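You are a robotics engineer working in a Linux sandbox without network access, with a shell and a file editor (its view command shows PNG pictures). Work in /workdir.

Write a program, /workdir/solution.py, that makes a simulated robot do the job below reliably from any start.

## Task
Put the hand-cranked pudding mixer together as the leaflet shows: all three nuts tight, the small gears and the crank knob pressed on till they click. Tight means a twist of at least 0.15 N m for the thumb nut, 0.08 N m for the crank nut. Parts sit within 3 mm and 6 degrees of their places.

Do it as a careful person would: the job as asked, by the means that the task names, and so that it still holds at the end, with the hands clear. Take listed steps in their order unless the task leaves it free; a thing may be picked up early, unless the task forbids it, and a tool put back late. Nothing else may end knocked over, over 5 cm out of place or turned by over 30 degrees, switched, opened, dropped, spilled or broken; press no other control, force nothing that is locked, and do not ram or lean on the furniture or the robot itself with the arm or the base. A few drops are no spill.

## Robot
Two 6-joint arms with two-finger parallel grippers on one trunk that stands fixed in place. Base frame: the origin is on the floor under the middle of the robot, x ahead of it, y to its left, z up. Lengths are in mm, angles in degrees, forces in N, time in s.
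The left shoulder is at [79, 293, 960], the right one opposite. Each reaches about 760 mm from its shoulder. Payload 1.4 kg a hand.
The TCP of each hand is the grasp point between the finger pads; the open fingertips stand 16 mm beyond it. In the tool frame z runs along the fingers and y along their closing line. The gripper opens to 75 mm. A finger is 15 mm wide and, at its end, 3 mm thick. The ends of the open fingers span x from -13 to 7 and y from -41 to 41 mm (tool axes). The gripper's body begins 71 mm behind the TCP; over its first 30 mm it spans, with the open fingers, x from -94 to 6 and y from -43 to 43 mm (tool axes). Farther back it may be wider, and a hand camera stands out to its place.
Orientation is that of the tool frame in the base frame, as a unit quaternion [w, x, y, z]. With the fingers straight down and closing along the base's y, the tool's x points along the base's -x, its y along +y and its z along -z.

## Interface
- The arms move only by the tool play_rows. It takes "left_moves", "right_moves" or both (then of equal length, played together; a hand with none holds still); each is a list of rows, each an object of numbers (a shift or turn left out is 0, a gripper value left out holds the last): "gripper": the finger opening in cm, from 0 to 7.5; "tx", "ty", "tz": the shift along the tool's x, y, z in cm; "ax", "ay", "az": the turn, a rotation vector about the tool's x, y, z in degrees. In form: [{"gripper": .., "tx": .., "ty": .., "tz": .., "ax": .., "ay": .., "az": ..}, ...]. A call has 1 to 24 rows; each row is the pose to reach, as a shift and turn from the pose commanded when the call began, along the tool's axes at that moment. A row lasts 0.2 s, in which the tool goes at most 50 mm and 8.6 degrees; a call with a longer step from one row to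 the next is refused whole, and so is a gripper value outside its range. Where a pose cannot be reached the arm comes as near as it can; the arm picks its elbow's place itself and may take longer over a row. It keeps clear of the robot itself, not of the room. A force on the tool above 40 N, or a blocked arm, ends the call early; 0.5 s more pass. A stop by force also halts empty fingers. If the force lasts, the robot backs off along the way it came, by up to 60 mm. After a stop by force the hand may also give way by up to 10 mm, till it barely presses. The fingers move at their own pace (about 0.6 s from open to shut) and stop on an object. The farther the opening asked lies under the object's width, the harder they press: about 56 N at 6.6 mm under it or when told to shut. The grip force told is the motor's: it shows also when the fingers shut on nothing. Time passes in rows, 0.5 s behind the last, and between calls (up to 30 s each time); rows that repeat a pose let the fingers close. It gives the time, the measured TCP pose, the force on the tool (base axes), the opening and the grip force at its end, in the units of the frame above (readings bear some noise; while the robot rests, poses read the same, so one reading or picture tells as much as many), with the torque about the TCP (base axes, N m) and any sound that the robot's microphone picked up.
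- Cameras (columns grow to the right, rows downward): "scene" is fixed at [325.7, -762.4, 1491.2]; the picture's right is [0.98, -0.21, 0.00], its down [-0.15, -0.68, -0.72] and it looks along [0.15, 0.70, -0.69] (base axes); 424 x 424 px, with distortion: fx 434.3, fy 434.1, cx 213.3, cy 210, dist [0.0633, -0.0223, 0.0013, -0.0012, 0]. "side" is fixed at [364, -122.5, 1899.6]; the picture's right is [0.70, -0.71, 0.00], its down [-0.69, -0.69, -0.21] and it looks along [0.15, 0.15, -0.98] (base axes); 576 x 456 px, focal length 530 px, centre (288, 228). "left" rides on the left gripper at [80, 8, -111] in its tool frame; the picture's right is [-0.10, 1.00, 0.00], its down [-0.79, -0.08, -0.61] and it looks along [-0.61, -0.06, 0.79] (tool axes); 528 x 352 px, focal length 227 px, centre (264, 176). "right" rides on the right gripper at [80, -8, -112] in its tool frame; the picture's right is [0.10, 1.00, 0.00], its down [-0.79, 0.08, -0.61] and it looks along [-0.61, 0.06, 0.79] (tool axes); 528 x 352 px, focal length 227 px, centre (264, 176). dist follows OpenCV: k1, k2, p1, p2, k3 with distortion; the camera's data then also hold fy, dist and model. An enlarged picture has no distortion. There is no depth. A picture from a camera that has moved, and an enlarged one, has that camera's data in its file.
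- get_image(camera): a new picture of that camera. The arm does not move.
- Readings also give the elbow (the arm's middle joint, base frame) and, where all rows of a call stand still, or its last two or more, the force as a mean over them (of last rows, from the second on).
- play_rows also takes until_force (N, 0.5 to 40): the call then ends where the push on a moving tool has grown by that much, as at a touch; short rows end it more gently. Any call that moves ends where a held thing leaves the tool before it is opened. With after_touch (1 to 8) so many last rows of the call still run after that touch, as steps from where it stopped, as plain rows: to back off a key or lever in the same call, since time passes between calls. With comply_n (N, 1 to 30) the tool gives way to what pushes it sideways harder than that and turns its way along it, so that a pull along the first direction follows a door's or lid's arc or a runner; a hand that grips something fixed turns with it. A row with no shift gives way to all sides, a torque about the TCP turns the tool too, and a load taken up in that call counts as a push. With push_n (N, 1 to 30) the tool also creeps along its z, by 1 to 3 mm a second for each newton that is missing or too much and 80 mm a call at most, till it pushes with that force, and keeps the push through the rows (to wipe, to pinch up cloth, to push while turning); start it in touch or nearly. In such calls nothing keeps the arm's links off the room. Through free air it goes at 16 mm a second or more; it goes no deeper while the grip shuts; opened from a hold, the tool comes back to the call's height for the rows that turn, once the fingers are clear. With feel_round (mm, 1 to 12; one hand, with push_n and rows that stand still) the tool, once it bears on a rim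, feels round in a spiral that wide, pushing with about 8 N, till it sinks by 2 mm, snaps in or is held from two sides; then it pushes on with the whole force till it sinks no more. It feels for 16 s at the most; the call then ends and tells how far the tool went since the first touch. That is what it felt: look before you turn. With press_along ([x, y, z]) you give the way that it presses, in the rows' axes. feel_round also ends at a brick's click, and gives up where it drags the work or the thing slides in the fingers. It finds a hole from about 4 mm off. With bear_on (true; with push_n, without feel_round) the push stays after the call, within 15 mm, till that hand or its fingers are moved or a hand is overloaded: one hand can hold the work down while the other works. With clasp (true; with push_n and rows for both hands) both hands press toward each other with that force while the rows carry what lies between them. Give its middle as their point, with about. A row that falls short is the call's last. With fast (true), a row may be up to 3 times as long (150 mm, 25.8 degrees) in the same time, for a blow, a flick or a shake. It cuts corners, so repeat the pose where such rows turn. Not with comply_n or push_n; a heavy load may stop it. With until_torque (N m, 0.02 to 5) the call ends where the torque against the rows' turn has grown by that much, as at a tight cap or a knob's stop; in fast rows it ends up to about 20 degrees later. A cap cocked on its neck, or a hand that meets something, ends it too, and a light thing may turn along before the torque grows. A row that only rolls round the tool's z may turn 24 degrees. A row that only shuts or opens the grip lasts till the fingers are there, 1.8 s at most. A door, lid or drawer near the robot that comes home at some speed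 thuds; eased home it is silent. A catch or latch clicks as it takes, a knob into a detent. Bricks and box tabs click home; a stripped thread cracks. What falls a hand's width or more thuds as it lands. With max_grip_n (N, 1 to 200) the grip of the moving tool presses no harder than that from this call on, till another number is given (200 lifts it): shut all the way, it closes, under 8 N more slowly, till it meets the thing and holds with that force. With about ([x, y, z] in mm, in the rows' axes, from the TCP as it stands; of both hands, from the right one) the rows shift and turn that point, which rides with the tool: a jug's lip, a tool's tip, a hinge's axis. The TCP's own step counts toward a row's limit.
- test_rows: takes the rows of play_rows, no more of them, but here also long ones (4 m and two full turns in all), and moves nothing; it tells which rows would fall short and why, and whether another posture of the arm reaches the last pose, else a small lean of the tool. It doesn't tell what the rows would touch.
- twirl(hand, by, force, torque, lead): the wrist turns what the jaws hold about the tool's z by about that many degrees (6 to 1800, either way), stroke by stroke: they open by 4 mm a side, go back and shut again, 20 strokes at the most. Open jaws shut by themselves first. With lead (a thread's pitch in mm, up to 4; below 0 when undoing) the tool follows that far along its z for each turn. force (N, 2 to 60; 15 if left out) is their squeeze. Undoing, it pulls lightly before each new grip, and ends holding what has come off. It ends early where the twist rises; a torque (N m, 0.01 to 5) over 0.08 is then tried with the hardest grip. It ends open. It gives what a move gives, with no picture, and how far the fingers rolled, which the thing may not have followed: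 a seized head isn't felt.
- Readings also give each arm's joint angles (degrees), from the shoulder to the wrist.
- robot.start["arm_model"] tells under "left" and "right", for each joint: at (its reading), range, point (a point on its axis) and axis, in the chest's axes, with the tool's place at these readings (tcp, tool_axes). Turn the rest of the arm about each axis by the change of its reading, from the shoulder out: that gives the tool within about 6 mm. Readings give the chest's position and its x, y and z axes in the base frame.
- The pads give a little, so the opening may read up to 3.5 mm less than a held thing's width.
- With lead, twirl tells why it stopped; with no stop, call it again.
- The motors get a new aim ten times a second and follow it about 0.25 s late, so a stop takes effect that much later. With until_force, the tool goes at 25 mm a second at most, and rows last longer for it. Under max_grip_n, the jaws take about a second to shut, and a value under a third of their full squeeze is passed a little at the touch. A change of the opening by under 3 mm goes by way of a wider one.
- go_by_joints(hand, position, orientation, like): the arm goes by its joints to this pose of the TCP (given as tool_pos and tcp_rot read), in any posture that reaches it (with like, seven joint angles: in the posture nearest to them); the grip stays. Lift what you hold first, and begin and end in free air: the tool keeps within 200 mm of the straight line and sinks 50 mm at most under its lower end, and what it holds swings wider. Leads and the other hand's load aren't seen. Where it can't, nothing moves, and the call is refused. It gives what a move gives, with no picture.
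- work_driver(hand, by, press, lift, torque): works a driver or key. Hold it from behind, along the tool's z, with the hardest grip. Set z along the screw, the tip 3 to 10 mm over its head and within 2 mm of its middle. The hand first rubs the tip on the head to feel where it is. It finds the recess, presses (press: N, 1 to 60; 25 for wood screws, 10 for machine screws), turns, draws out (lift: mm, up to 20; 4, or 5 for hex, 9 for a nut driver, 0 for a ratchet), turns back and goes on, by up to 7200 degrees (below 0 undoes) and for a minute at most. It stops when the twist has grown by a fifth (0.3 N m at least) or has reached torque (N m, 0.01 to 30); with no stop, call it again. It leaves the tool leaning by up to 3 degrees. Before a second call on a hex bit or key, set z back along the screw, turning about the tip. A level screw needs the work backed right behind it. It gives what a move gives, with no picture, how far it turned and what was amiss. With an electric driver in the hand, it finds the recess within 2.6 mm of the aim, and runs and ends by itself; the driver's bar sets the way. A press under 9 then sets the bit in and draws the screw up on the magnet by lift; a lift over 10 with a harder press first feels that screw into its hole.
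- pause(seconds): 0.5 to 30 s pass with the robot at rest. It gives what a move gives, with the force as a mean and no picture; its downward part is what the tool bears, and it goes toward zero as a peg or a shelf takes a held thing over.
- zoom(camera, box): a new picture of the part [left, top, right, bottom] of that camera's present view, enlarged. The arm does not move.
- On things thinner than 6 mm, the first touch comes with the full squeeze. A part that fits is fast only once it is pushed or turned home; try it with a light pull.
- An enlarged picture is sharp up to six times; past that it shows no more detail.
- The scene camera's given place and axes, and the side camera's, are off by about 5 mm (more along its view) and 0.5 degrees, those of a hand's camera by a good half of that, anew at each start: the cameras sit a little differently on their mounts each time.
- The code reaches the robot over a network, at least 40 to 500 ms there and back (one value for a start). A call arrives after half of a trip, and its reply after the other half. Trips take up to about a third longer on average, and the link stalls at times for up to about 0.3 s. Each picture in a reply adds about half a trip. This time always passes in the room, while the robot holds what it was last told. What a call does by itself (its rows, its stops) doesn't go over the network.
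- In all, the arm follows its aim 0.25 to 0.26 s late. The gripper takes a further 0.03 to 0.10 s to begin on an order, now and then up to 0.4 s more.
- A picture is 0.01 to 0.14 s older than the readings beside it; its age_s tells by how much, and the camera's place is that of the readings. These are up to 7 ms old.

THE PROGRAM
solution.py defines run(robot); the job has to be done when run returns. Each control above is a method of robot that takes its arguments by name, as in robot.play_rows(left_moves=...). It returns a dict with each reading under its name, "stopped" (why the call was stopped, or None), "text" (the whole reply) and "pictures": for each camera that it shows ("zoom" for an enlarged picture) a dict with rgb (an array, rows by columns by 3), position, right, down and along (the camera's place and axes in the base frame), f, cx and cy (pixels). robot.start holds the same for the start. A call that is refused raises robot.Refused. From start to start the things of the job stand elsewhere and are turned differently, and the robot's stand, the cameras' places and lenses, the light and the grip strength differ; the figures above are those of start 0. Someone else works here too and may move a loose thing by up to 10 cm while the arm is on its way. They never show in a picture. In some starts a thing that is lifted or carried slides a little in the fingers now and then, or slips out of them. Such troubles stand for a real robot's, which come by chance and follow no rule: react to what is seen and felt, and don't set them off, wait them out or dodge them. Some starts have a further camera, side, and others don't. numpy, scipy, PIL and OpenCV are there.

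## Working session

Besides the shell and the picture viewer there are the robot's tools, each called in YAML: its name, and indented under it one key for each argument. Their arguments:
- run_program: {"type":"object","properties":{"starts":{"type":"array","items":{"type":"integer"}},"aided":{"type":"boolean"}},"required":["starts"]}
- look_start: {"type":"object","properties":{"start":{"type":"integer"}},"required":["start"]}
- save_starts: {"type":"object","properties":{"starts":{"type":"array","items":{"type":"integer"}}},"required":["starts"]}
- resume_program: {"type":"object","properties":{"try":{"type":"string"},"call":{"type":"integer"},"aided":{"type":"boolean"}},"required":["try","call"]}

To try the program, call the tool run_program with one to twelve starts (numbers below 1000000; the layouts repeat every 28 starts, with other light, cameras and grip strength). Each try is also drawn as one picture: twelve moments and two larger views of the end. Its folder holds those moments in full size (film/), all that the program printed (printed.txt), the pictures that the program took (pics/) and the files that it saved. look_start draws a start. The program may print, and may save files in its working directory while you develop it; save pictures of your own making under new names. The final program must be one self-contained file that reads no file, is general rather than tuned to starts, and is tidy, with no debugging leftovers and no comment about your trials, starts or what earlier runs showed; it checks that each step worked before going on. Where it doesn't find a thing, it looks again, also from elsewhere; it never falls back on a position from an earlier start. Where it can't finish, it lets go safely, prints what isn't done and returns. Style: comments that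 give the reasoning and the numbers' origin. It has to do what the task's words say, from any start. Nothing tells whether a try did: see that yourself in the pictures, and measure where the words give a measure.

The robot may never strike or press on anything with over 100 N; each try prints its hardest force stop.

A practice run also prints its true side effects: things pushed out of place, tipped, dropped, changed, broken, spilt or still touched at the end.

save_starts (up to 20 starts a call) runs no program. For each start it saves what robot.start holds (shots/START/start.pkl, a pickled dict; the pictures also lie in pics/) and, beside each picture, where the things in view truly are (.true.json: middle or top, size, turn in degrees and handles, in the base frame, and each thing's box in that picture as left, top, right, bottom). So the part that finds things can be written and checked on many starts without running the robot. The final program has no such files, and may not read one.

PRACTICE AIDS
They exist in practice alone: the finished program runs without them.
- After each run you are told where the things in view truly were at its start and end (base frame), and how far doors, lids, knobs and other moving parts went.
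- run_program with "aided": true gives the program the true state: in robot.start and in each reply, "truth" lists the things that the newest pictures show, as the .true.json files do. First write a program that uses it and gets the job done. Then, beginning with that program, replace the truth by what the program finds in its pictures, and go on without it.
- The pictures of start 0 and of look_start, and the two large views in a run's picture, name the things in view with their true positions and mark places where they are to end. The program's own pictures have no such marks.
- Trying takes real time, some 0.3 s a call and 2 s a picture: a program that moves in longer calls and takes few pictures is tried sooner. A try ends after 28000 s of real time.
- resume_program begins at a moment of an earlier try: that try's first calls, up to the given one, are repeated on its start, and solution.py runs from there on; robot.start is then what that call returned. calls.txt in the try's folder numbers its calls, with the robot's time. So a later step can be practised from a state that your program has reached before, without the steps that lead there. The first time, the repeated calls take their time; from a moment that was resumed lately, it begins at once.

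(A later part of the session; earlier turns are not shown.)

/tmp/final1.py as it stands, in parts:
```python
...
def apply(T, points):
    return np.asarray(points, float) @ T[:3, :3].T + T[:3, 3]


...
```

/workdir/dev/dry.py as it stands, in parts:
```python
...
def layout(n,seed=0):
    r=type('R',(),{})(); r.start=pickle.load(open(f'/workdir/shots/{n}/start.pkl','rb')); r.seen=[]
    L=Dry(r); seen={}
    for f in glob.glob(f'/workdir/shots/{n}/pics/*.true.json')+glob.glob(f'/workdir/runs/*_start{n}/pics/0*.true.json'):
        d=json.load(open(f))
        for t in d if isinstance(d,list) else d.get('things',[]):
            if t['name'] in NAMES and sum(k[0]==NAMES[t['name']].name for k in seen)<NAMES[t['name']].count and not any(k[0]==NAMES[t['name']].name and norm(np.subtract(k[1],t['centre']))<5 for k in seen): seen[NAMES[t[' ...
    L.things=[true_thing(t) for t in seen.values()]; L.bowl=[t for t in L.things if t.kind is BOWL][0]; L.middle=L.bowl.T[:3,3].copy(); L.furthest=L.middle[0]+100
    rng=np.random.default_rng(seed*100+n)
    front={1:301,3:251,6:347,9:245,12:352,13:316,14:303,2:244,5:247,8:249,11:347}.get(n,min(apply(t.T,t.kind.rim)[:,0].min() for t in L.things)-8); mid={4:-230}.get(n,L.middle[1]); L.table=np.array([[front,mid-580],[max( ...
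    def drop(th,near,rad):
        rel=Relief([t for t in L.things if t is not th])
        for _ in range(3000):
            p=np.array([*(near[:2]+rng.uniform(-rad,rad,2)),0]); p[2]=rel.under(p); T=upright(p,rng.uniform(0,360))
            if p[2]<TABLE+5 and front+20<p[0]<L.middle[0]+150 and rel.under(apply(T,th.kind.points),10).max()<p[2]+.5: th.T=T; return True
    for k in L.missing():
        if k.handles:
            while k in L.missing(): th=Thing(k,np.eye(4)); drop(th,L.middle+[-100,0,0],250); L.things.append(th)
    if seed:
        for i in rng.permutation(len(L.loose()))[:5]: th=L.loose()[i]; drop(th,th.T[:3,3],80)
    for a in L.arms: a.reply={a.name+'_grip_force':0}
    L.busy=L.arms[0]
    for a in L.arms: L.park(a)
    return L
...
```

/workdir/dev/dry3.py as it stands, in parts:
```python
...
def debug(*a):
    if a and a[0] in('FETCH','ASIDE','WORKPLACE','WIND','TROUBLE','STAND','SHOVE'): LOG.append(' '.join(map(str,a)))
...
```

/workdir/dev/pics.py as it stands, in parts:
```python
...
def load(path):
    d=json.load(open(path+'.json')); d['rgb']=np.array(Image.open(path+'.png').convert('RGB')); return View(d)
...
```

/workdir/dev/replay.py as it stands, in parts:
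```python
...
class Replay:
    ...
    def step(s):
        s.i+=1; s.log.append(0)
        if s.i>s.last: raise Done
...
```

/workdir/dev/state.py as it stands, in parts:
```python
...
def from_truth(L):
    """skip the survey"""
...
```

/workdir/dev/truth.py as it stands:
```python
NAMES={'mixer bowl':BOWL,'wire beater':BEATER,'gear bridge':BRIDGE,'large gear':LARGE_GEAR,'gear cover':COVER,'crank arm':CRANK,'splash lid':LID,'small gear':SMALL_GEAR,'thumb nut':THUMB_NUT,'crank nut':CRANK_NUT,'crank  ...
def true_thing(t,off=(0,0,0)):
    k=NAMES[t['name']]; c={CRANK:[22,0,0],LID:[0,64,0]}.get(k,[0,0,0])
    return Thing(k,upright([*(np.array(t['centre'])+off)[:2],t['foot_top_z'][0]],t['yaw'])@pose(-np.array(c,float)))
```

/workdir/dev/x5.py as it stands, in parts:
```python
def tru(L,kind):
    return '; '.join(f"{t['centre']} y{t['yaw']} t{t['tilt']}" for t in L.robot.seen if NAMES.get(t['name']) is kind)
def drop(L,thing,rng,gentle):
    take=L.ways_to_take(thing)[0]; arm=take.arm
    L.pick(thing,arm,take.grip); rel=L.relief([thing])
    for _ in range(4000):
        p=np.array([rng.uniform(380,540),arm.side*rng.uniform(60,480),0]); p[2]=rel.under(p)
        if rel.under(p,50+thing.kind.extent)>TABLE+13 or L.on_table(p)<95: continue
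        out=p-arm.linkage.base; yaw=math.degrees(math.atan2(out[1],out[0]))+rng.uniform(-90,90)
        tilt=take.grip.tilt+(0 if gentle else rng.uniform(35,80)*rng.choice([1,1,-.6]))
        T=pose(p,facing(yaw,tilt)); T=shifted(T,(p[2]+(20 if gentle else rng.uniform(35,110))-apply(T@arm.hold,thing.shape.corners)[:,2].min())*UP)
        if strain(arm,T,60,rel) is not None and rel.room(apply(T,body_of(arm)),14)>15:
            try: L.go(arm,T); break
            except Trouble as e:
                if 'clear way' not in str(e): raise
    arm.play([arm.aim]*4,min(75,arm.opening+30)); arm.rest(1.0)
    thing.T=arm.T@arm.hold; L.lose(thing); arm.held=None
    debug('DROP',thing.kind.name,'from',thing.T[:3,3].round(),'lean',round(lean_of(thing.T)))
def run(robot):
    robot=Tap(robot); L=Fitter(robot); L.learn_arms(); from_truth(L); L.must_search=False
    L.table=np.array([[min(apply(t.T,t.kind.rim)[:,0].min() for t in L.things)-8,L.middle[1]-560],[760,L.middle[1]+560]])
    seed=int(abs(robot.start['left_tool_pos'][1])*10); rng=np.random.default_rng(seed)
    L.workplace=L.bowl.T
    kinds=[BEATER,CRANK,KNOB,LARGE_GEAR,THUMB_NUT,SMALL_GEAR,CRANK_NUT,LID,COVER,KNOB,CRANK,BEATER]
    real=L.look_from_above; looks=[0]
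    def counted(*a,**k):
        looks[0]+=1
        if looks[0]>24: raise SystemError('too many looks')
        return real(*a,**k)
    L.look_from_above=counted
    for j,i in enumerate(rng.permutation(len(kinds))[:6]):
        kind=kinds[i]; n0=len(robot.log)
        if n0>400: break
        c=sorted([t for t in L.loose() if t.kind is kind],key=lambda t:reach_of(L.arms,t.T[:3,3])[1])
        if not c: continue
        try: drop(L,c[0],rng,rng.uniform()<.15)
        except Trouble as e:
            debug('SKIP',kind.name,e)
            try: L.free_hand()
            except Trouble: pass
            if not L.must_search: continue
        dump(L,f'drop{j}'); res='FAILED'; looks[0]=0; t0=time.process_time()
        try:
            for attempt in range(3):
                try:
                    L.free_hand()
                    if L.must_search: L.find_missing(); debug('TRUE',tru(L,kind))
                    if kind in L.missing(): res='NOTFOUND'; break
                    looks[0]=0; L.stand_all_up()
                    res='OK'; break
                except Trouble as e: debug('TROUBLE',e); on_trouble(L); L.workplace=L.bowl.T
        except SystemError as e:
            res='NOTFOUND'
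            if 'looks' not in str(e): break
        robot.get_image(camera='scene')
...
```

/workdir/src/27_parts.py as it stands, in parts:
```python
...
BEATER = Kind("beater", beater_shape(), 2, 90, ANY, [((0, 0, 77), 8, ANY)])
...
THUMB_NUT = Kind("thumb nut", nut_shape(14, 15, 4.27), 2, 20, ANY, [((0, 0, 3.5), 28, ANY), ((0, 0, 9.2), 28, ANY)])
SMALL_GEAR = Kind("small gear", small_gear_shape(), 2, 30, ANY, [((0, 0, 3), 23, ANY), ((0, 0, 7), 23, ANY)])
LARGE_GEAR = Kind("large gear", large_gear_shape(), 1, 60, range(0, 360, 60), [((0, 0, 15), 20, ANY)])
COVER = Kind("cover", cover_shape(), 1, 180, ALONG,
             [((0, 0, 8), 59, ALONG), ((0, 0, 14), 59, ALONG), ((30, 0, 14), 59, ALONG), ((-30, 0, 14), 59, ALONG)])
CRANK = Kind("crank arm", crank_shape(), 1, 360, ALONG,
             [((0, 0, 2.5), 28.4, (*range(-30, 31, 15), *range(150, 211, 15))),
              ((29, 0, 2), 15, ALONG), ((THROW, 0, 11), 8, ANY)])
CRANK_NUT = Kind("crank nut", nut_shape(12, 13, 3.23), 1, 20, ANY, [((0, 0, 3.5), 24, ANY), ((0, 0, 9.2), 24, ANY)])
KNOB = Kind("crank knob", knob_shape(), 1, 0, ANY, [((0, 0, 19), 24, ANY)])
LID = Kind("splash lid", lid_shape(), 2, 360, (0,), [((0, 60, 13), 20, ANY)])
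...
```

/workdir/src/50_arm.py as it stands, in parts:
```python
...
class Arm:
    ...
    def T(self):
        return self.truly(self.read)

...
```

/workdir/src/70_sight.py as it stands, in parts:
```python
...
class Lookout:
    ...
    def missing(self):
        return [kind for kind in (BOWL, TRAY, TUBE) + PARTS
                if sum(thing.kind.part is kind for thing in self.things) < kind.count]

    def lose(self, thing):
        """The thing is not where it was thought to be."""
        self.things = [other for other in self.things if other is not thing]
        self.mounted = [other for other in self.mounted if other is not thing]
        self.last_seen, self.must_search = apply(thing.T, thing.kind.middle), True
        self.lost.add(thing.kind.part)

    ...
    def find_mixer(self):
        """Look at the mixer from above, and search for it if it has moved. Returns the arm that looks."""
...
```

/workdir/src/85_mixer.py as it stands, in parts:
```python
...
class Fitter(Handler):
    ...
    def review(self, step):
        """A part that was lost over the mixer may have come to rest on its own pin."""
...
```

```bash
cd /workdir; python3 - <<'EOF'
import pickle
for n in (21,24): print(pickle.load(open(f'shots/{n}/start.pkl','rb'))['left_tool_pos'])
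s=open('dev/x5.py').read()
s=s.replace('def run(robot):','def run_drops(robot):').replace("kinds=[BEATER,CRANK,KNOB,LARGE_GEAR,THUMB_NUT,SMALL_GEAR,CRANK_NUT,LID,COVER,KNOB,CRANK,BEATER]","kinds=[BEATER]*6").replace("n0>400","n0>520").replace("rng.uniform()<.15","False")
s=s.replace("p=np.array([rng.uniform(380,540)","p=np.array([rng.uniform(430,600)").replace("debug('TRUE',tru(L,kind))","debug('TRUE',tru(L,kind))")
s+='''
_mount=Fitter.mount
def mount(s,step):
    real=s.missing; s.missing=lambda:[step.kind]; s.last_seen=s.bowl.T[:3,3]; n=len(s.things); m=len(s.mounted)
    debug('NEG',step.kind.name); s.review(step); s.missing=real; s.last_seen=None
    if len(s.things)>n: debug('FALSEPOS'); s.things=s.things[:n]; s.mounted=s.mounted[:m]
    _mount(s,step)
    th=s.mounted[-1]; n=len(s.things); m=len(s.mounted); s.lose(th); debug('POS',step.kind.name); s.find_mixer(); s.review(step)
    debug('REVIEWED',len(s.things)==n,len(s.mounted)==m)
    if len(s.mounted)<m: s.things=s.things[:n-1]+[th]; s.mounted.append(th)
    s.lost=set(); s.last_seen=None; s.must_search=False
_run=run
def run(robot):
    if abs(robot.start['left_tool_pos'][1]-%r)<0.01: return run_drops(robot)
    Fitter.mount=mount
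    def fm(s):
        if s.table is None:
            from_truth(s); s.table=np.array([[min(apply(t.T,t.kind.rim)[:,0].min() for t in s.things)-8,s.middle[1]-560],[760,s.middle[1]+560]]); s.must_search=False
            if not any(k.handles for k in s.missing()): return
        return _fm(s)
    _fm=Fitter.find_missing; Fitter.find_missing=fm
    _run(robot)
''' % pickle.load(open('shots/21/start.pkl','rb'))['left_tool_pos'][1]
open('dev/x6.py','w').write(s)
EOF
cat dev/build.py; grep -n "def from_truth" -A14 dev/*.py | head -30
```

```text
[274.0, 442.0, 990.2]
[309.3, 371.7, 960.8]
#!/usr/bin/env python3
"""build.py [exp.py [state.pkl]]  (dev build)"""
import sys,glob,pickle,base64,zlib,math
src=''.join(open(f).read() for f in sorted(glob.glob('/workdir/src/*.py')))
src+=''.join(open('/workdir/dev/'+f).read() for f in('tap.py','truth.py','state.py'))
if len(sys.argv)>2:
    raws=[open(f,'rb').read() for f in sys.argv[2:]]; blob=[base64.b64encode(zlib.compress(raw)).decode() for raw in raws]; print('call',[pickle.loads(raw)['calls'] for raw in raws])
    src+=f'BLOB={blob!r}\n'
if len(sys.argv)>1: src+=open(sys.argv[1]).read()
compile(src,'solution','exec'); open('/workdir/solution.py','w').write(src)
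dev/state.py:60:def from_truth(L):
dev/state.py-61-    """skip the survey"""
dev/state.py-62-    L.robot.get_image(camera='scene')
dev/state.py-63-    tr=[t for t in L.robot.every.values() if t['name'] in NAMES]; b=[t for t in tr if t['name']=='mixer bowl'][0]
dev/state.py-64-    off=L.bowl.T[:3,3]+56*UP-b['centre']
dev/state.py-65-    for t in tr[::-1]:
dev/state.py-66-        th=true_thing(t,off)
dev/state.py-67-        if sum(x.kind is th.kind for x in L.things)<th.kind.count and not any(overlap(th,x) for x in L.things): L.things.append(th)
dev/state.py-68-    for k in L.missing():
dev/state.py-69-        if k.handles: debug('NOT IN TRUTH',k.name); k.count=sum(x.kind is k for x in L.things)
dev/state.py-70-def truth_of(L,thing):
dev/state.py-71-    m=apply(thing.T,thing.kind.middle); c=[t for t in L.robot.seen if NAMES.get(t['name']) is thing.kind.part]
dev/state.py-72-    if not c: return None
dev/state.py-73-    t=min(c,key=lambda t:norm((m-t['centre'])[:2])); return f"at {m.round()} y{round(yaw_of(thing.T))} l{round(lean_of(thing.T))} true {t['centre']} y{t['yaw']} t{t['tilt']}"
dev/state.py-74-
```

```bash
cd /workdir; sed -i 's/^    _fm=Fitter.find_missing; Fitter.find_missing=fm$//' dev/x6.py; python3 dev/build.py dev/x6.py
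```

```text
(no output)
```

run_program:
  starts: [21,24]
  aided: true

```text
start 21: the program ran to its end; ended at 792 s after 430 calls; force stops 0; side effects: none; picture: runs/046_start21/film.png
truly, at the start (base frame, mm): mixer bowl middle [584.0, 40.0, 776.0], turned -90.0 degrees; wire beater middle [357.0, -211.0, 776.0], turned 42.0 degrees; wire beater middle [381.0, -140.0, 776.0], turned -167.0 degrees; gear bridge middle [398.0, 374.0, 751.0], turned -100.0 degrees; large gear middle [431.0, 55.0, 737.0], turned 62.0 degrees; gear cover middle [498.0, -201.0, 735.0], turned -90.0 degrees; crank arm middle [668.0, -283.0, 731.0], turned 109.0 degrees; splash lid middle [499.0, 389.0, 738.0], turned -100.0 degrees; splash lid middle [596.0, 373.0, 738.0], turned -100.0 degrees; small gear middle [425.0, -8.0, 728.0], turned 75.0 degrees; small gear middle [698.0, -202.0, 728.0], turned -84.0 degrees; thumb nut middle [597.0, -180.0, 731.0], turned 5.0 degrees; thumb nut middle [466.0, -451.0, 727.0], turned 53.0 degrees; crank nut middle [359.0, 132.0, 726.0], turned 15.0 degrees; crank knob middle [371.0, -49.0, 738.0], turned 7.0 degrees; grey gear tray middle [498.0, -246.0, 732.0], turned -90.0 degrees
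truly, at the end (base frame, mm): mixer bowl middle [584.0, 40.0, 776.0], turned -90.0 degrees; wire beater middle [427.0, -296.0, 776.0], turned -56.0 degrees; wire beater middle [449.0, -462.0, 772.0], turned -165.0 degrees; gear bridge middle [398.0, 374.0, 751.0], turned -100.0 degrees; large gear middle [431.0, 55.0, 737.0], turned 62.0 degrees; gear cover middle [498.0, -201.0, 735.0], turned -90.0 degrees; crank arm middle [668.0, -283.0, 731.0], turned 109.0 degrees; splash lid middle [499.0, 389.0, 738.0], turned -100.0 degrees; splash lid middle [596.0, 373.0, 738.0], turned -100.0 degrees; small gear middle [425.0, -8.0, 728.0], turned 75.0 degrees; small gear middle [698.0, -202.0, 728.0], turned -84.0 degrees; thumb nut middle [597.0, -180.0, 731.0], turned 5.0 degrees; thumb nut middle [437.0, 158.0, 727.0], turned 63.0 degrees; crank nut middle [359.0, 132.0, 726.0], turned 15.0 degrees; crank knob middle [371.0, -49.0, 738.0], turned 7.0 degrees; grey gear tray middle [498.0, -246.0, 732.0], turned -90.0 degrees

start 24: the program ran to its end; ended at 1415 s after 904 calls; force stops 0; side effects: none; picture: runs/046_start24/film.png
truly, at the start (base frame, mm): mixer bowl middle [601.0, -100.0, 776.0], turned -94.0 degrees; wire beater middle [344.0, -193.0, 772.0], turned -72.0 degrees; wire beater middle [527.0, -510.0, 776.0], turned -170.0 degrees; gear bridge middle [431.0, 245.0, 751.0], turned -102.0 degrees; large gear middle [641.0, -450.0, 741.0], turned 29.0 degrees; gear cover middle [523.0, -388.0, 735.0], turned -88.0 degrees; crank arm middle [409.0, -131.0, 731.0], turned -92.0 degrees; splash lid middle [533.0, 256.0, 738.0], turned -102.0 degrees; splash lid middle [629.0, 236.0, 738.0], turned -102.0 degrees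; small gear middle [430.0, -627.0, 728.0], turned -124.0 degrees; small gear middle [670.0, -268.0, 728.0], turned 55.0 degrees; thumb nut middle [464.0, -102.0, 727.0], turned -96.0 degrees; thumb nut middle [335.0, -477.0, 727.0], turned 91.0 degrees; crank nut middle [377.0, -63.0, 726.0], turned 17.0 degrees; crank knob middle [370.0, -9.0, 738.0], turned -94.0 degrees; grey lid tray middle [534.0, 223.0, 726.0], turned -102.0 degrees
truly, at the end (base frame, mm): mixer bowl middle [413.0, -42.0, 776.0], turned -93.0 degrees; wire beater middle [411.0, -78.0, 779.0], turned -78.0 degrees; wire beater middle [415.0, -6.0, 779.0], turned -123.0 degrees; gear bridge middle [414.0, -42.0, 837.0], turned -93.0 degrees; large gear middle [641.0, -450.0, 741.0], turned 29.0 degrees; gear cover middle [523.0, -388.0, 735.0], turned -88.0 degrees; crank arm middle [425.0, -496.0, 735.0], turned 117.0 degrees; splash lid middle [533.0, 256.0, 738.0], turned -102.0 degrees; splash lid middle [629.0, 236.0, 738.0], turned -102.0 degrees; small gear middle [430.0, -627.0, 728.0], turned -124.0 degrees; small gear middle [670.0, -268.0, 728.0], turned 55.0 degrees; thumb nut middle [419.0, 69.0, 825.0], turned -83.0 degrees; thumb nut middle [407.0, -153.0, 825.0], turned 129.0 degrees; crank nut middle [425.0, -418.0, 730.0], turned -42.0 degrees; crank knob middle [425.0, -338.0, 742.0], turned -139.0 degrees; grey gear tray middle [524.0, -433.0, 732.0], turned -88.0 degrees
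Trying again: no hand can bring the small gear to its place.
Trying again: no hand can bring the small gear to its place.
Trying again: no hand can bring the small gear to its place.
Trying again: no hand can bring the small gear to its place.
Trying again: no hand can bring the small gear to its place.
Trying again: no hand can bring the small gear to its place.
Trying again: no hand can bring the small gear to its place.
Trying again: no hand can bring the small gear to its place.
Trying again: no hand can bring the small gear to its place.
Trying again: no hand can bring the small gear to its place.
Trying again: no hand can bring the small gear to its place.
Trying again: no hand can bring the small gear to its place.
Giving up: it went wrong too often. Not done: small gear, large gear, cover, crank arm, crank nut, crank knob, splash lid.
```

```bash
cd /workdir; grep -E "NEG|POS|REVIEW|SEATED|FETCH|ASIDE|WORKPL|TROUBLE|BOWL" runs/046_start24/debug.txt | cut -c1-170 | head -70; echo; grep -E "DROP|RESULT|STAND|ASIDE|TROUBLE|EXAMINED|SKIP|shut" runs/046_start21/debug.txt | cut -c1-230
```

```text
WORKPLACE 4.4 [ 598. -103.  720.] [408. -43. 720.] 86 ['thumb nut', 'crank arm', 'crank nut', 'crank knob']
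ASIDE crank knob [365. -13. 720.] right 0 0 0.8 [ 420. -340.  724.] -45
ASIDE crank nut [375. -64. 720.] right 0 0 1.0 [ 420. -420.  724.] -53
ASIDE crank arm [ 407. -108.  720.] right 0 0 1.6 [ 430. -520.  724.] 117
ASIDE thumb nut [ 461. -104.  720.] right 38 0 4.9 [ 420. -240.  720.] 72
BOWL [ 9.95 -0.43  1.13  0.25  0.    0.82]
NEG beater
SEATED beater 0.07 [ 2.05  1.26 20.95 -0.67 -1.45 21.22] true [-190.7   69.2   -7. ] y-159 t0
SEATED beater 0.07 [ 0.37  1.25 20.6   2.88 -0.54  1.93] true [-118.7   69.2   -7. ] y-159 t0
FETCH beater [ 340. -193.  720.] right 0 0.1 0.1
SEATED beater 0.79 [ 0.3  -0.4  -1.22 -0.08 -0.08  0.1 ] true [-0.1  0.3  0. ] y-90 t0
POS beater
SEATED beater 0.07 [ 1.98  0.03 21.35 -1.93 -1.42 20.35] true [-72.1   0.3   0. ] y-165 t0
SEATED beater 0.76 [-0.14 -0.65 -1.57 -0.03 -0.01 15.12] true [-0.1  0.2  0. ] y-165 t0
SEATED beater 0.76 [ 1.04 -0.06 -1.35 -0.14 -0.21 15.07] true [-0.1  0.4  0. ] y-165 t0
REVIEW beater [ 1.04 -0.06 -1.35 -0.14 -0.21 15.07]
REVIEWED True True
NEG beater
SEATED beater 0.07 [ 0.16  0.79 19.01  0.26  0.29 19.88] true [-72.1   0.4   0. ] y-165 t0
FETCH beater [ 524. -514.  724.] right 0 1.0 0.4
SEATED beater 0.76 [ 0.4   0.45 -0.94  0.23 -0.21 -0.08] true [-1.   0.6  0. ] y-180 t0
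POS beater
SEATED beater 0.8 [-0.21 -0.99 -1.37 -0.16  0.19 60.14] true [-1.   0.8  0. ] y151 t0
SEATED beater 0.73 [ 0.99 -0.07 -1.44 -0.1  -0.37 60.24] true [-1.   0.6  0. ] y151 t0
REVIEW beater [ 0.99 -0.07 -1.44 -0.1  -0.37 60.24]
REVIEWED True True
NEG bridge
SEATED bridge 0.1 [ 0.99 -1.91 14.47  0.18  2.39 -1.26] true [287.1   5.1 -86. ] y171 t0
FETCH bridge [428. 243. 724.] left 20 1.9 0.0
SEATED bridge 0.79 [ 0.04  0.92  0.21 -0.46  0.18  0.04] true [-1.1  0.9  0. ] y-180 t0
POS bridge
REVIEWED False False
NEG thumb nut
SEATED thumb nut 0.23 [ 1.19  0.12 -4.83  0.98 -7.35 12.79] true [-304.5  -14.8  -98.5] y-124 t0
SEATED thumb nut 0.21 [ -0.78  -3.34 -11.97   1.42  -3.19  -0.09] true [-82.5 -15.4 -98.5] y-124 t0
FETCH thumb nut [ 330. -478.  720.] right 0 0.0 0.0
SEATED thumb nut 0.77 [-0.46 -0.33  0.78  0.12  0.04  0.01] true [-0.2 -0.2  0. ] y91 t0
POS thumb nut
SEATED thumb nut 0.23 [ 0.96 -0.19 -5.23 -0.33 -7.6  10.35] true [-222.2   -0.6    7.5] y60 t0
SEATED thumb nut 0.76 [-0.32 -1.53  6.28  0.04 -0.45 10.07] true [-0.2 -0.8  7.5] y60 t0
SEATED thumb nut 0.85 [-0.3  -0.18  7.6   0.03 -0.32  9.69] true [-0.2  0.   7.5] y60 t0
REVIEW thumb nut [-0.3  -0.18  7.6   0.03 -0.32  9.69]
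REVIEWED True True
NEG thumb nut
SEATED thumb nut 0.22 [4.25 2.44 0.92 0.49 6.09 0.11] true [-222.    -1.2   -0.5] y42 t0
FETCH thumb nut [ 422. -238.  721.] right 30 2.9 0.0
  at [ 1.64 -1.59 15.24 -1.14 -2.29  1.71] F [-1.6 -0.7  7.6] true [ 4.5 -4.  11.5] y-108 t2 BOWLTILT 1
  at [ 2.54 -0.92 15.19 -0.75 -1.76  0.74] F [-2.6 -2.1  7.5] true [ 5.4 -2.8 12.5] y-109 t1 BOWLTILT 1
  at [ 2.33  0.88 15.24 -0.78 -1.29  0.73] F [-1.4 -0.1  8.5] true [ 5.2 -0.6 12.5] y-109 t1 BOWLTILT 1
  at [ 5.76 -2.55 15.43 -1.24 -2.68  2.62] F [1.2 2.2 7.4] true [ 7.5 -3.8 12.5] y-108 t2 BOWLTILT 1
  at [ 1.67 -0.67 14.98 -0.72 -1.76  0.49] F [-1.5 -0.1  6.8] true [ 4.2 -1.5 12.5] y-110 t1 BOWLTILT 1
  at [ 1.7  -0.93 14.95 -0.88 -1.88  0.63] F [-1.1 -0.4  8. ] true [ 4.3 -2.3 12.5] y-109 t1 BOWLTILT 1
  at [ 4.12 -4.57 15.31 -0.78 -2.94  1.27] F [1.4 1.7 7.3] true [ 6.3 -7.  12.5] y-109 t3 BOWLTILT 1
  at [ 1.6  -0.76 15.18 -0.52 -1.46  0.47] F [-0.2 -1.   7.5] true [ 4.3 -1.9 12.5] y-110 t1 BOWLTILT 1
  at [ 1.88 -0.8  15.11 -0.67 -1.32  0.21] F [-2.3 -1.   6.8] true [ 4.6 -1.7 12.5] y-110 t1 BOWLTILT 1
SEATED thumb nut 0.87 [-2.14  2.51  1.6  -0.1  -0.06 -0.06] true [0.4 0.9 0. ] y-110 t0
POS thumb nut
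SEATED thumb nut 0.84 [ 0.85  1.77  9.7  -0.29  0.68 -4.3 ] true [0.4 0.9 7.5] y-154 t0
SEATED thumb nut 0.85 [-1.84  2.51  9.61 -0.41 -0.78 15.73] true [0.4 0.9 7.5] y-154 t0
REVIEW thumb nut [-1.84  2.51  9.61 -0.41 -0.78 15.73]
REVIEWED True True
NEG small gear
SEATED small gear 0.08 [-0.34 -0.23 10.21 -2.72 -1.74  5.33] true [-101.7 -345.7  -98.5] y-4 t0
SEATED small gear 0.03 [ 0.74 -0.47 13.14  0.99  1.18  6.45] true [ -31.6 -345.3  -98.5] y-4 t0
TROUBLE no hand can bring the small gear to its place
WORKPLACE 0.7 [405. -32. 721.] [405. -47. 721.] 89 []
BOWL [ 5.31  3.97  1.73  0.23  0.1  -3.31]
NEG small gear
SEATED small gear 0.09 [ 0.19 -0.86  7.55 -0.88  0.02 25.33] true [-245.9 -270.3  -98.5] y-32 t0
SEATED small gear 0.03 [-0.73  0.33  4.13 -3.15 -0.23 10.3 ] true [-174.5 -269.8  -98.5] y-32 t0

shut [ 0.07 -0.43 -0.59  0.07  0.01 -0.03] 6.5 54.2
DROP beater from [ 575. -448.  784.] lean 67
EXAMINED beater 88 0.57 at [ 482. -415.  720.] y81 l0 true [477.0, -417.0, 741.0] y82.0 t88
STAND beater 88.30949155999907 [ 487. -383.  720.] right -10 0 1.5 [ 481. -314.  808.]
shut [ 0.63 -0.78 -0.64 -0.34  0.05  0.04] 6.5 53.9
EXAMINED beater 0 0.65 at [ 468. -329.  724.] y53 l0 true [462.0, -332.0, 776.0] y52.0 t0
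RESULT beater OK calls 50 cpu 28 ['at [ 387. -138.  724.] y-167 l0 true [381.0, -140.0, 776.0] y-167.0 t0', 'at [ 468. -329.  724.] y53 l0 true [462.0, -332.0, 776.0] y52.0 t0'] ALL [462.0, -332.0, 776.0] y52.0 t0; [381.0, -140.0,
shut [ 0.87  0.13 -0.4   0.13 -0.09 -0.19] 6.5 53.8
DROP beater from [ 603. -373.  781.] lean 37
EXAMINED beater 112 0.55 at [ 509. -413.  720.] y-139 l0 true [504.0, -415.0, 740.0] y-127.0 t111
ASIDE thumb nut [ 472. -449.  720.] right 30 0 3.3 [440. 160. 720.] 68
shut [ 0.7  -1.1  -0.67  0.11 -0.14  0.12] 26.5 53.9
STAND beater 111.98729720507522 [ 486. -434.  720.] right 38 84 3.6 [ 378. -458.  747.]
shut [ 0.4  -0.52 -1.03 -0.11  0.07 -0.23] 6.5 54.0
EXAMINED beater 84 0.64 at [ 410. -471.  720.] y150 l0 true [405.0, -474.0, 741.0] y-30.0 t84
STAND beater 83.70542642451511 [ 382. -455.  720.] right 20 0 1.9 [ 398. -428.  802.]
shut [ 0.26 -0.48 -0.62  0.07 -0.01 -0.24] 6.5 54.4
EXAMINED beater 0 0.75 at [ 388. -450.  720.] y61 l0 true [382.0, -452.0, 772.0] y-120.0 t0
RESULT beater OK calls 88 cpu 37 ['at [ 468. -329.  724.] y53 l0 true [462.0, -332.0, 776.0] y52.0 t0', 'at [ 388. -450.  720.] y61 l0 true [382.0, -452.0, 772.0] y-120.0 t0'] ALL [462.0, -332.0, 776.0] y52.0 t0; [382.0, -452.0, 7
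shut [ 0.07 -1.31 -0.05  0.26 -0.1   0.08] 6.5 54.1
DROP beater from [ 616. -492.  844.] lean 63
EXAMINED beater 84 0.65 at [ 644. -401.  720.] y94 l0 true [637.0, -403.0, 741.0] y-87.0 t84
STAND beater 83.68901961626548 [ 642. -369.  720.] right -10 0 2.7 [ 475. -452.  802.]
shut [ 0.31 -1.09 -0.15 -0.25 -0.19 -0.14] 6.5 53.8
EXAMINED beater 1 0.66 at [ 455. -459.  720.] y16 l0 true [449.0, -462.0, 772.0] y-165.0 t0
RESULT beater OK calls 52 cpu 31 ['at [ 468. -329.  724.] y53 l0 true [462.0, -332.0, 776.0] y52.0 t0', 'at [ 455. -459.  720.] y16 l0 true [449.0, -462.0, 772.0] y-165.0 t0'] ALL [462.0, -332.0, 776.0] y52.0 t0; [449.0, -462.0, 7
shut [ 0.26 -0.77 -0.66 -0.13  0.13 -0.06] 6.5 53.7
DROP beater from [ 561. -375.  774.] lean 64
EXAMINED beater 109 0.58 at [ 501. -333.  724.] y155 l0 true [495.0, -336.0, 743.0] y65.0 t109
STAND beater 109.39911756555999 [ 472. -320.  724.] right 38 0 3.9 [ 433. -324.  812.]
shut [ 0.04 -0.97 -0.7   0.16 -0.04 -0.18] 6.5 54.0
EXAMINED beater 1 0.65 at [ 429. -328.  724.] y51 l0 true [424.0, -330.0, 776.0] y-40.0 t0
RESULT beater OK calls 50 cpu 24 ['at [ 455. -459.  720.] y16 l0 true [449.0, -462.0, 772.0] y-165.0 t0', 'at [ 429. -328.  724.] y51 l0 true [424.0, -330.0, 776.0] y-40.0 t0'] ALL [424.0, -330.0, 776.0] y-40.0 t0; [449.0, -462.0,
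shut [-0.27 -0.52 -0.78 -0.12  0.22 -0.08] 6.5 53.9
DROP beater from [ 579. -329.  833.] lean 55
EXAMINED beater 110 0.62 at [ 510. -304.  724.] y164 l0 true [505.0, -306.0, 743.0] y164.0 t109
STAND beater 109.71077329804604 [ 480. -295.  724.] right 38 0 3.6 [ 425. -320.  812.]
shut [ 0.95 -1.46 -0.24 -0.22 -0.37 -0.09] 6.5 54.4
EXAMINED beater 0 0.69 at [ 424. -311.  724.] y15 l0 true [419.0, -314.0, 776.0] y105.0 t0
RESULT beater OK calls 50 cpu 24 ['at [ 455. -459.  720.] y16 l0 true [449.0, -462.0, 772.0] y-165.0 t0', 'at [ 424. -311.  724.] y15 l0 true [419.0, -314.0, 776.0] y105.0 t0'] ALL [419.0, -314.0, 776.0] y105.0 t0; [449.0, -462.0,
shut [-1.21 -0.38 -2.76  0.11  0.07 -0.19] 6.8 54.4
DROP beater from [ 583. -472.  825.] lean 39
EXAMINED beater 110 0.63 at [ 570. -353.  724.] y108 l0 true [564.0, -354.0, 744.0] y17.0 t110
STAND beater 110.30503539630176 [ 561. -323.  724.] right 0 84 1.8 [ 488. -320.  751.]
shut [ 0.38  0.87 -0.54  0.14 -0.32  0.12] 6.5 54.0
TROUBLE the beater did not stay where it was put down
EXAMINED beater 84 0.61 at [ 450. -318.  724.] y3 l0 true [444.0, -320.0, 745.0] y-87.0 t84
STAND beater 83.60154207582782 [ 483. -316.  724.] right -10 0 1.0 [ 450. -280.  806.]
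shut [ 0.75  0.22 -0.25 -0.08 -0.19 -0.05] 6.5 53.8
EXAMINED beater 1 0.67 at [ 432. -294.  724.] y34 l0 true [427.0, -296.0, 776.0] y-56.0 t0
RESULT beater OK calls 86 cpu 51 ['at [ 455. -459.  720.] y16 l0 true [449.0, -462.0, 772.0] y-165.0 t0', 'at [ 432. -294.  724.] y34 l0 true [427.0, -296.0, 776.0] y-56.0 t0'] ALL [427.0, -296.0, 776.0] y-56.0 t0; [449.0, -462.0,
```

```bash
cd /workdir; f=runs/046_start24/debug.txt; n=$(grep -n "POS bridge" $f | cut -d: -f1); sed -n "$n,$((n+16))p" $f | cut -c1-150; echo ...; n=$(grep -n "FETCH thumb nut \[ 422" $f | cut -d: -f1); sed -n "$((n-25)),$((n+95))p" $f | cut -c1-150
```

```text
POS bridge
mixer 12 0.51 [ 0.55  2.16 -1.26  0.16  0.19 -0.08] 719.8 True
mixer 0 0.36 [-0.46 -0.59 -0.07 -0.07  0.02 -0.09] 719.7 True
mixer 12 0.34 [-0.45 -0.6  -0.1  -0.08 -0.12  4.45] 719.7 True
REVIEWED False False
== STATE bridge0 call 343 t 461
NEG thumb nut
mixer 0 0.67 [0.26 0.05 0.05 0.11 0.08 0.12] 719.8 True
SEATED thumb nut 0.23 [ 1.19  0.12 -4.83  0.98 -7.35 12.79] true [-304.5  -14.8  -98.5] y-124 t0
mixer 0 0.69 [-2.02 -0.45  0.32 -0.56 -0.27 -0.18] 720.1 True
mixer 12 0.69 [-2.02 -0.45  0.32 -0.56 -0.27 -0.18] 720.1 True
SEATED thumb nut 0.21 [ -0.78  -3.34 -11.97   1.42  -3.19  -0.09] true [-82.5 -15.4 -98.5] y-124 t0
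FETCH thumb nut [ 330. -478.  720.] right 0 0.0 0.0
look thumb nut 0.74 [-2.07 -2.08  0.23 -0.14  0.   -0.55]
down [0.05 0.15 1.05 0.01 0.05 0.12]
look thumb nut 0.67 [ 0.29  0.47  0.28 -0.03  0.    0.11]
shut [-0.34  0.16 -0.01  0.04  0.16  0.12] 26.6 59.9
...
  stroke 219 False 26.6 [0.09, -0.1, 0.04] 
mixer 0 0.56 [ 0.07  0.09 -0.14 -0.01 -0.05  0.18] 717.9 True
look thumb nut 0.73 [-0.57 -2.71  0.1   0.11  0.1  11.72]
  height 3.7 [-0.  -1.2  0.5] y110 t0
  stroke 65 True 26.6 [-0.02, 0.01, -0.05] hand): the torque grew by the amoun
mixer 0 0.57 [ 0.34  0.16  0.16  0.01 -0.04  0.37] 718.0 True
look thumb nut 0.76 [-0.51 -2.81  0.01  0.04  0.06  4.07]
  height 3.5 [-0.  -0.5 -0.5] y54 t0
  stroke 6 True 26.3 [-0.01, 0.04, -0.04] and): the torque grew by the amount
mixer 0 0.55 [ 0.11 -0.36 -0.03 -0.04 -0.06  0.14] 718.0 True
look thumb nut 0.75 [-0.53 -2.61 -0.11 -0.02  0.11 -0.69]
  height 3.4 [-0.   0.1 -0.5] y54 t0
  stroke 16 True 26.3 [0.05, -0.03, -0.06] hand): the torque grew by the amoun
mixer 0 0.57 [ 0.35  0.45 -0.15  0.01  0.02  0.13] 717.9 True
look thumb nut 0.76 [-0.56 -2.64 -0.03  0.06  0.1  10.76]
  height 3.4 [-0.  -0.9 -0.5] y44 t0
  stroke 2 True 27.0 [-0.03, 0.04, -0.03] and): the torque grew by the amount
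mixer 0 0.55 [-1.02  0.9   0.17 -0.06  0.07 -0.11] 718.0 True
look thumb nut 0.76 [-0.66 -2.6  -0.18  0.1   0.11 -1.86]
  height 3.2 [-0.  -0.2 -0.5] y42 t0
== STATE thumbnut1t call 503 t 721
NEG thumb nut
mixer 0 0.5 [ 1.93 -3.95  3.03 -0.22  0.08 -0.5 ] 721.1 True
mixer 12 0.5 [ 1.94 -3.95  3.02 -0.23  0.08 -0.5 ] 721.1 True
SEATED thumb nut 0.22 [4.25 2.44 0.92 0.49 6.09 0.11] true [-222.    -1.2   -0.5] y42 t0
FETCH thumb nut [ 422. -238.  721.] right 30 2.9 0.0
look thumb nut 0.74 [ 0.04  0.1  -0.9  -0.08 -0.07 -0.12]
down [ 0.77 -0.21 -0.12 -0.21 -0.1  -0.17]
look thumb nut 0.64 [ 0.02 -0.13  0.06 -0.02 -0.08 -0.05]
shut [ 1.26  1.13 -0.39  0.27 -0.27  0.22] 26.3 60.6
held 0.61 [-0.49 -0.01  0.22 -0.21 -0.14 -0.48] 26.3
held 0.72 [ 0.04 -0.    0.02 -0.05  0.08  0.01] 26.3
mixer 0 0.75 [ 1.45  0.7  -2.13  0.08 -0.65  0.02] 718.9 True
mixer 12 0.75 [ 1.45  0.7  -2.13  0.08 -0.65  0.02] 718.9 True
align [-0.21 -0.53  2.91 -0.11  0.54  0.07] [-0.68 -1.4   2.38 -0.13 -0.2   0.21]
held 0.69 [-0.08  0.01  0.11  0.01 -0.04 -0.01] 26.3
mixer 0 0.75 [ 0.3   0.17 -0.06  0.02 -0.04  0.02] 718.9 True
align [ 0.25  0.7   0.14 -0.07 -0.03  0.06] [-0.52 -1.41  2.49 -0.16 -0.17  0.25]
held 0.71 [-0.03  0.01  0.06 -0.02 -0.06 -0.12] 26.3
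mixer 0 0.76 [-2.02  0.33 -0.12 -1.2   0.32 -1.53] 718.7 True
mixer 12 0.76 [-2.02  0.34 -0.12 -1.21  0.31 -1.54] 718.7 True
  at [ 1.64 -1.59 15.24 -1.14 -2.29  1.71] F [-1.6 -0.7  7.6] true [ 4.5 -4.  11.5] y-108 t2 BOWLTILT 1
held 0.72 [ 0.09 -0.02 -0.11  0.01  0.11  0.06] 26.3
mixer 0 0.76 [-4.66  2.32 -0.15  0.65 -0.22 -2.47] 718.6 True
mixer 12 0.76 [-4.67  2.32 -0.15  0.65 -0.22 -2.47] 718.6 True
  at [ 4.49 -4.77 15.33 -1.34 -2.54  3.41] F [-0.1  0.   8.1] true [ 6.4 -6.5 13.5] y-106 t3
WIGGLE False
STUCK 0 [0. 0.] [ 1.64 -1.59]
held 0.72 [-0.02  0.01  0.05 -0.04  0.04 -0.15] 26.3
mixer 0 0.77 [ 1.21 -0.69  0.41  0.55 -0.06 -0.52] 719.0 True
align [-1.53  2.95 -2.02 -0.28  0.14  0.77] [-0.27 -1.55  2.54 -0.03 -0.11  0.28]
held 0.72 [-0.03 -0.    0.06  0.06  0.03  0.04] 26.3
mixer 0 0.74 [-0.74 -0.15 -0.56 -0.91  0.2  -0.87] 718.4 True
  at [ 2.54 -0.92 15.19 -0.75 -1.76  0.74] F [-2.6 -2.1  7.5] true [ 5.4 -2.8 12.5] y-109 t1 BOWLTILT 1
held 0.72 [ 0.04  0.01 -0.08 -0.14 -0.08 -0.13] 26.3
mixer 0 0.74 [-3.4   1.85  0.14  0.57 -0.13 -1.5 ] 718.6 True
mixer 12 0.74 [-3.41  1.85  0.15  0.57 -0.13 -1.5 ] 718.6 True
  at [ 6.59 -5.05 15.27 -1.22 -2.28  2.17] F [2.1 1.1 7.6] true [ 8.5 -6.4 14.5] y-108 t2
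WIGGLE False
STUCK 1 [0. 0.] [ 2.54 -0.92]
held 0.72 [ 0.01  0.01  0.05 -0.    0.17 -0.1 ] 26.3
mixer 0 0.74 [ 0.62  0.04  0.24  0.31 -0.13 -0.38] 718.8 True
align [-1.1   1.95 -1.22 -0.68  0.05  0.56] [-0.26 -1.41  2.23 -0.06 -0.1   0.32]
held 0.72 [ 0.09 -0.04 -0.14  0.06  0.05  0.03] 26.3
mixer 0 0.75 [ 0.2  -1.25 -0.22 -0.78  0.27 -0.91] 718.6 True
  at [ 2.33  0.88 15.24 -0.78 -1.29  0.73] F [-1.4 -0.1  8.5] true [ 5.2 -0.6 12.5] y-109 t1 BOWLTILT 1
held 0.76 [-0.03  0.02  0.06 -0.06 -0.06 -0.11] 26.3
mixer 0 0.74 [-3.87  2.98 -0.02  0.1  -0.05 -2.02] 718.6 True
mixer 12 0.74 [-3.87  2.98 -0.03  0.1  -0.06 -2.02] 718.6 True
  at [ 5.76 -2.55 15.43 -1.24 -2.68  2.62] F [1.2 2.2 7.4] true [ 7.5 -3.8 12.5] y-108 t2 BOWLTILT 1
WIGGLE False
STUCK 2 [-0.25  0.25] [2.08 1.13]
held 0.72 [-0.02 -0.01  0.04  0.1   0.04  0.06] 26.3
mixer 0 0.75 [ 0.86 -1.2   0.56  0.67 -0.25 -0.76] 719.1 True
align [-1.87  2.33 -1.31 -0.48  0.19  0.67] [-0.26 -1.34  2.08  0.01 -0.18  0.33]
held 0.76 [ 0.01  0.01 -0.02 -0.09 -0.02 -0.03] 26.3
mixer 0 0.72 [-0.81  0.01 -0.14 -0.88  0.45 -0.53] 719.0 True
  at [ 1.67 -0.67 14.98 -0.72 -1.76  0.49] F [-1.5 -0.1  6.8] true [ 4.2 -1.5 12.5] y-110 t1 BOWLTILT 1
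held 0.77 [ 0.05  0.02 -0.03 -0.11  0.14 -0.06] 26.3
mixer 0 0.73 [-3.13  2.09 -0.69  0.53 -0.28 -1.49] 718.3 True
mixer 12 0.73 [-3.14  2.08 -0.69  0.53 -0.28 -1.49] 718.3 True
  at [ 5.16 -5.22 15.21 -0.78 -2.15  1.53] F [1.8 1.5 7. ] true [ 6.8 -6.6 13.5] y-108 t2
WIGGLE False
STUCK 3 [-0.5  -0.75] [ 1.17 -1.42]
held 0.75 [ 0.09 -0.1  -0.17  0.33 -0.13  0.01] 26.3
mixer 0 0.74 [ 1.81 -0.56  0.75  0.34 -0.21 -0.47] 719.1 True
mixer 12 0.74 [ 1.81 -0.56  0.75  0.34 -0.21 -0.47] 719.1 True
align [-2.64  1.11 -2.26 -0.5  -0.09  0.21] [-0.73 -1.45  1.41 -0.06 -0.16  0.28]
held 0.77 [-0.09  0.08  0.18 -0.3   0.12 -0.06] 26.3
mixer 0 0.74 [-0.92 -0.09 -0.75 -0.46  0.29 -0.42] 718.3 True
  at [ 1.21 -1.62 15.18 -0.18 -1.07  0.23] F [-1.2 -1.   8.3] true [ 4.1 -3.7 12.5] y-110 t1
held 0.79 [-0.01  0.01  0.05 -0.08  0.06 -0.1 ] 26.3
mixer 0 0.73 [-2.14  1.63  0.32  0.15 -0.09 -0.28] 718.6 True
mixer 12 0.73 [-2.14  1.63  0.32  0.15 -0.09 -0.28] 718.6 True
  at [ 6.42 -5.02 15.15 -0.78 -2.16  0.72] F [2.1 1.2 6.5] true [ 8.7 -6.8 13.5] y-109 t2
WIGGLE False
STUCK 4 [-0.25  1.25] [ 0.96 -0.37]
held 0.77 [ 0.02  0.   -0.03 -0.02  0.02  0.04] 26.3
mixer 0 0.73 [ 1.69 -1.19  0.19  0.33 -0.15 -0.53] 718.8 True
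mixer 12 0.73 [ 1.7  -1.19  0.19  0.33 -0.15 -0.53] 718.8 True
align [-1.49  2.47 -0.1  -0.29  0.01  0.57] [-0.47 -1.8   1.38 -0.09 -0.22  0.21]
held 0.78 [ 0.05 -0.02 -0.07  0.03  0.03 -0.09] 26.3
mixer 0 0.7 [-1.02  0.06  0.34 -1.02  0.55 -0.49] 719.2 True
  at [ 1.7  -0.93 14.95 -0.88 -1.88  0.63] F [-1.1 -0.4  8. ] true [ 4.3 -2.3 12.5] y-109 t1 BOWLTILT 1
held 0.79 [-0.02 -0.    0.05 -0.03  0.07  0.03] 26.3
mixer 0 0.73 [-2.8   2.49 -0.4   0.35 -0.31 -1.32] 718.8 True
mixer 12 0.73 [-2.81  2.48 -0.4   0.35 -0.31 -1.32] 718.8 True
  at [ 4.12 -4.57 15.31 -0.78 -2.94  1.27] F [1.4 1.7 7.3] true [ 6.3 -7.  12.5] y-109 t3 BOWLTILT 1
WIGGLE False
STUCK 5 [-1.5  0. ] [ 0.2  -0.93]
held 0.74 [ 0.02 -0.   -0.02  0.01 -0.02 -0.11] 26.3
mixer 0 0.74 [ 1.09 -0.91  0.59  0.54 -0.21 -0.77] 719.4 True
align [-1.77  2.99 -2.5  -0.45  0.09  0.81] [-0.52 -1.52  1.07 -0.03 -0.22  0.19]
held 0.76 [-0.02  0.02  0.03 -0.09  0.02  0.01] 26.3
mixer 0 0.74 [ 0.11 -0.2  -0.57 -0.63  0.28 -0.29] 718.8 True
  at [ 1.6  -0.76 15.18 -0.52 -1.46  0.47] F [-0.2 -1.   7.5] true [ 4.3 -1.9 12.5] y-110 t1 BOWLTILT 1
held 0.79 [ 0.03 -0.02 -0.01  0.06  0.08 -0.01] 26.3
mixer 0 0.73 [-2.42  1.4  -0.53  0.52 -0.22 -0.45] 718.3 True
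mixer 12 0.73 [-2.43  1.4  -0.53  0.52 -0.22 -0.45] 718.3 True
  at [ 7.18 -3.72 15.23 -0.54 -1.78  0.2 ] F [2.  1.5 6.6] true [ 8.1 -5.4 14.5] y-110 t2
WIGGLE False
```

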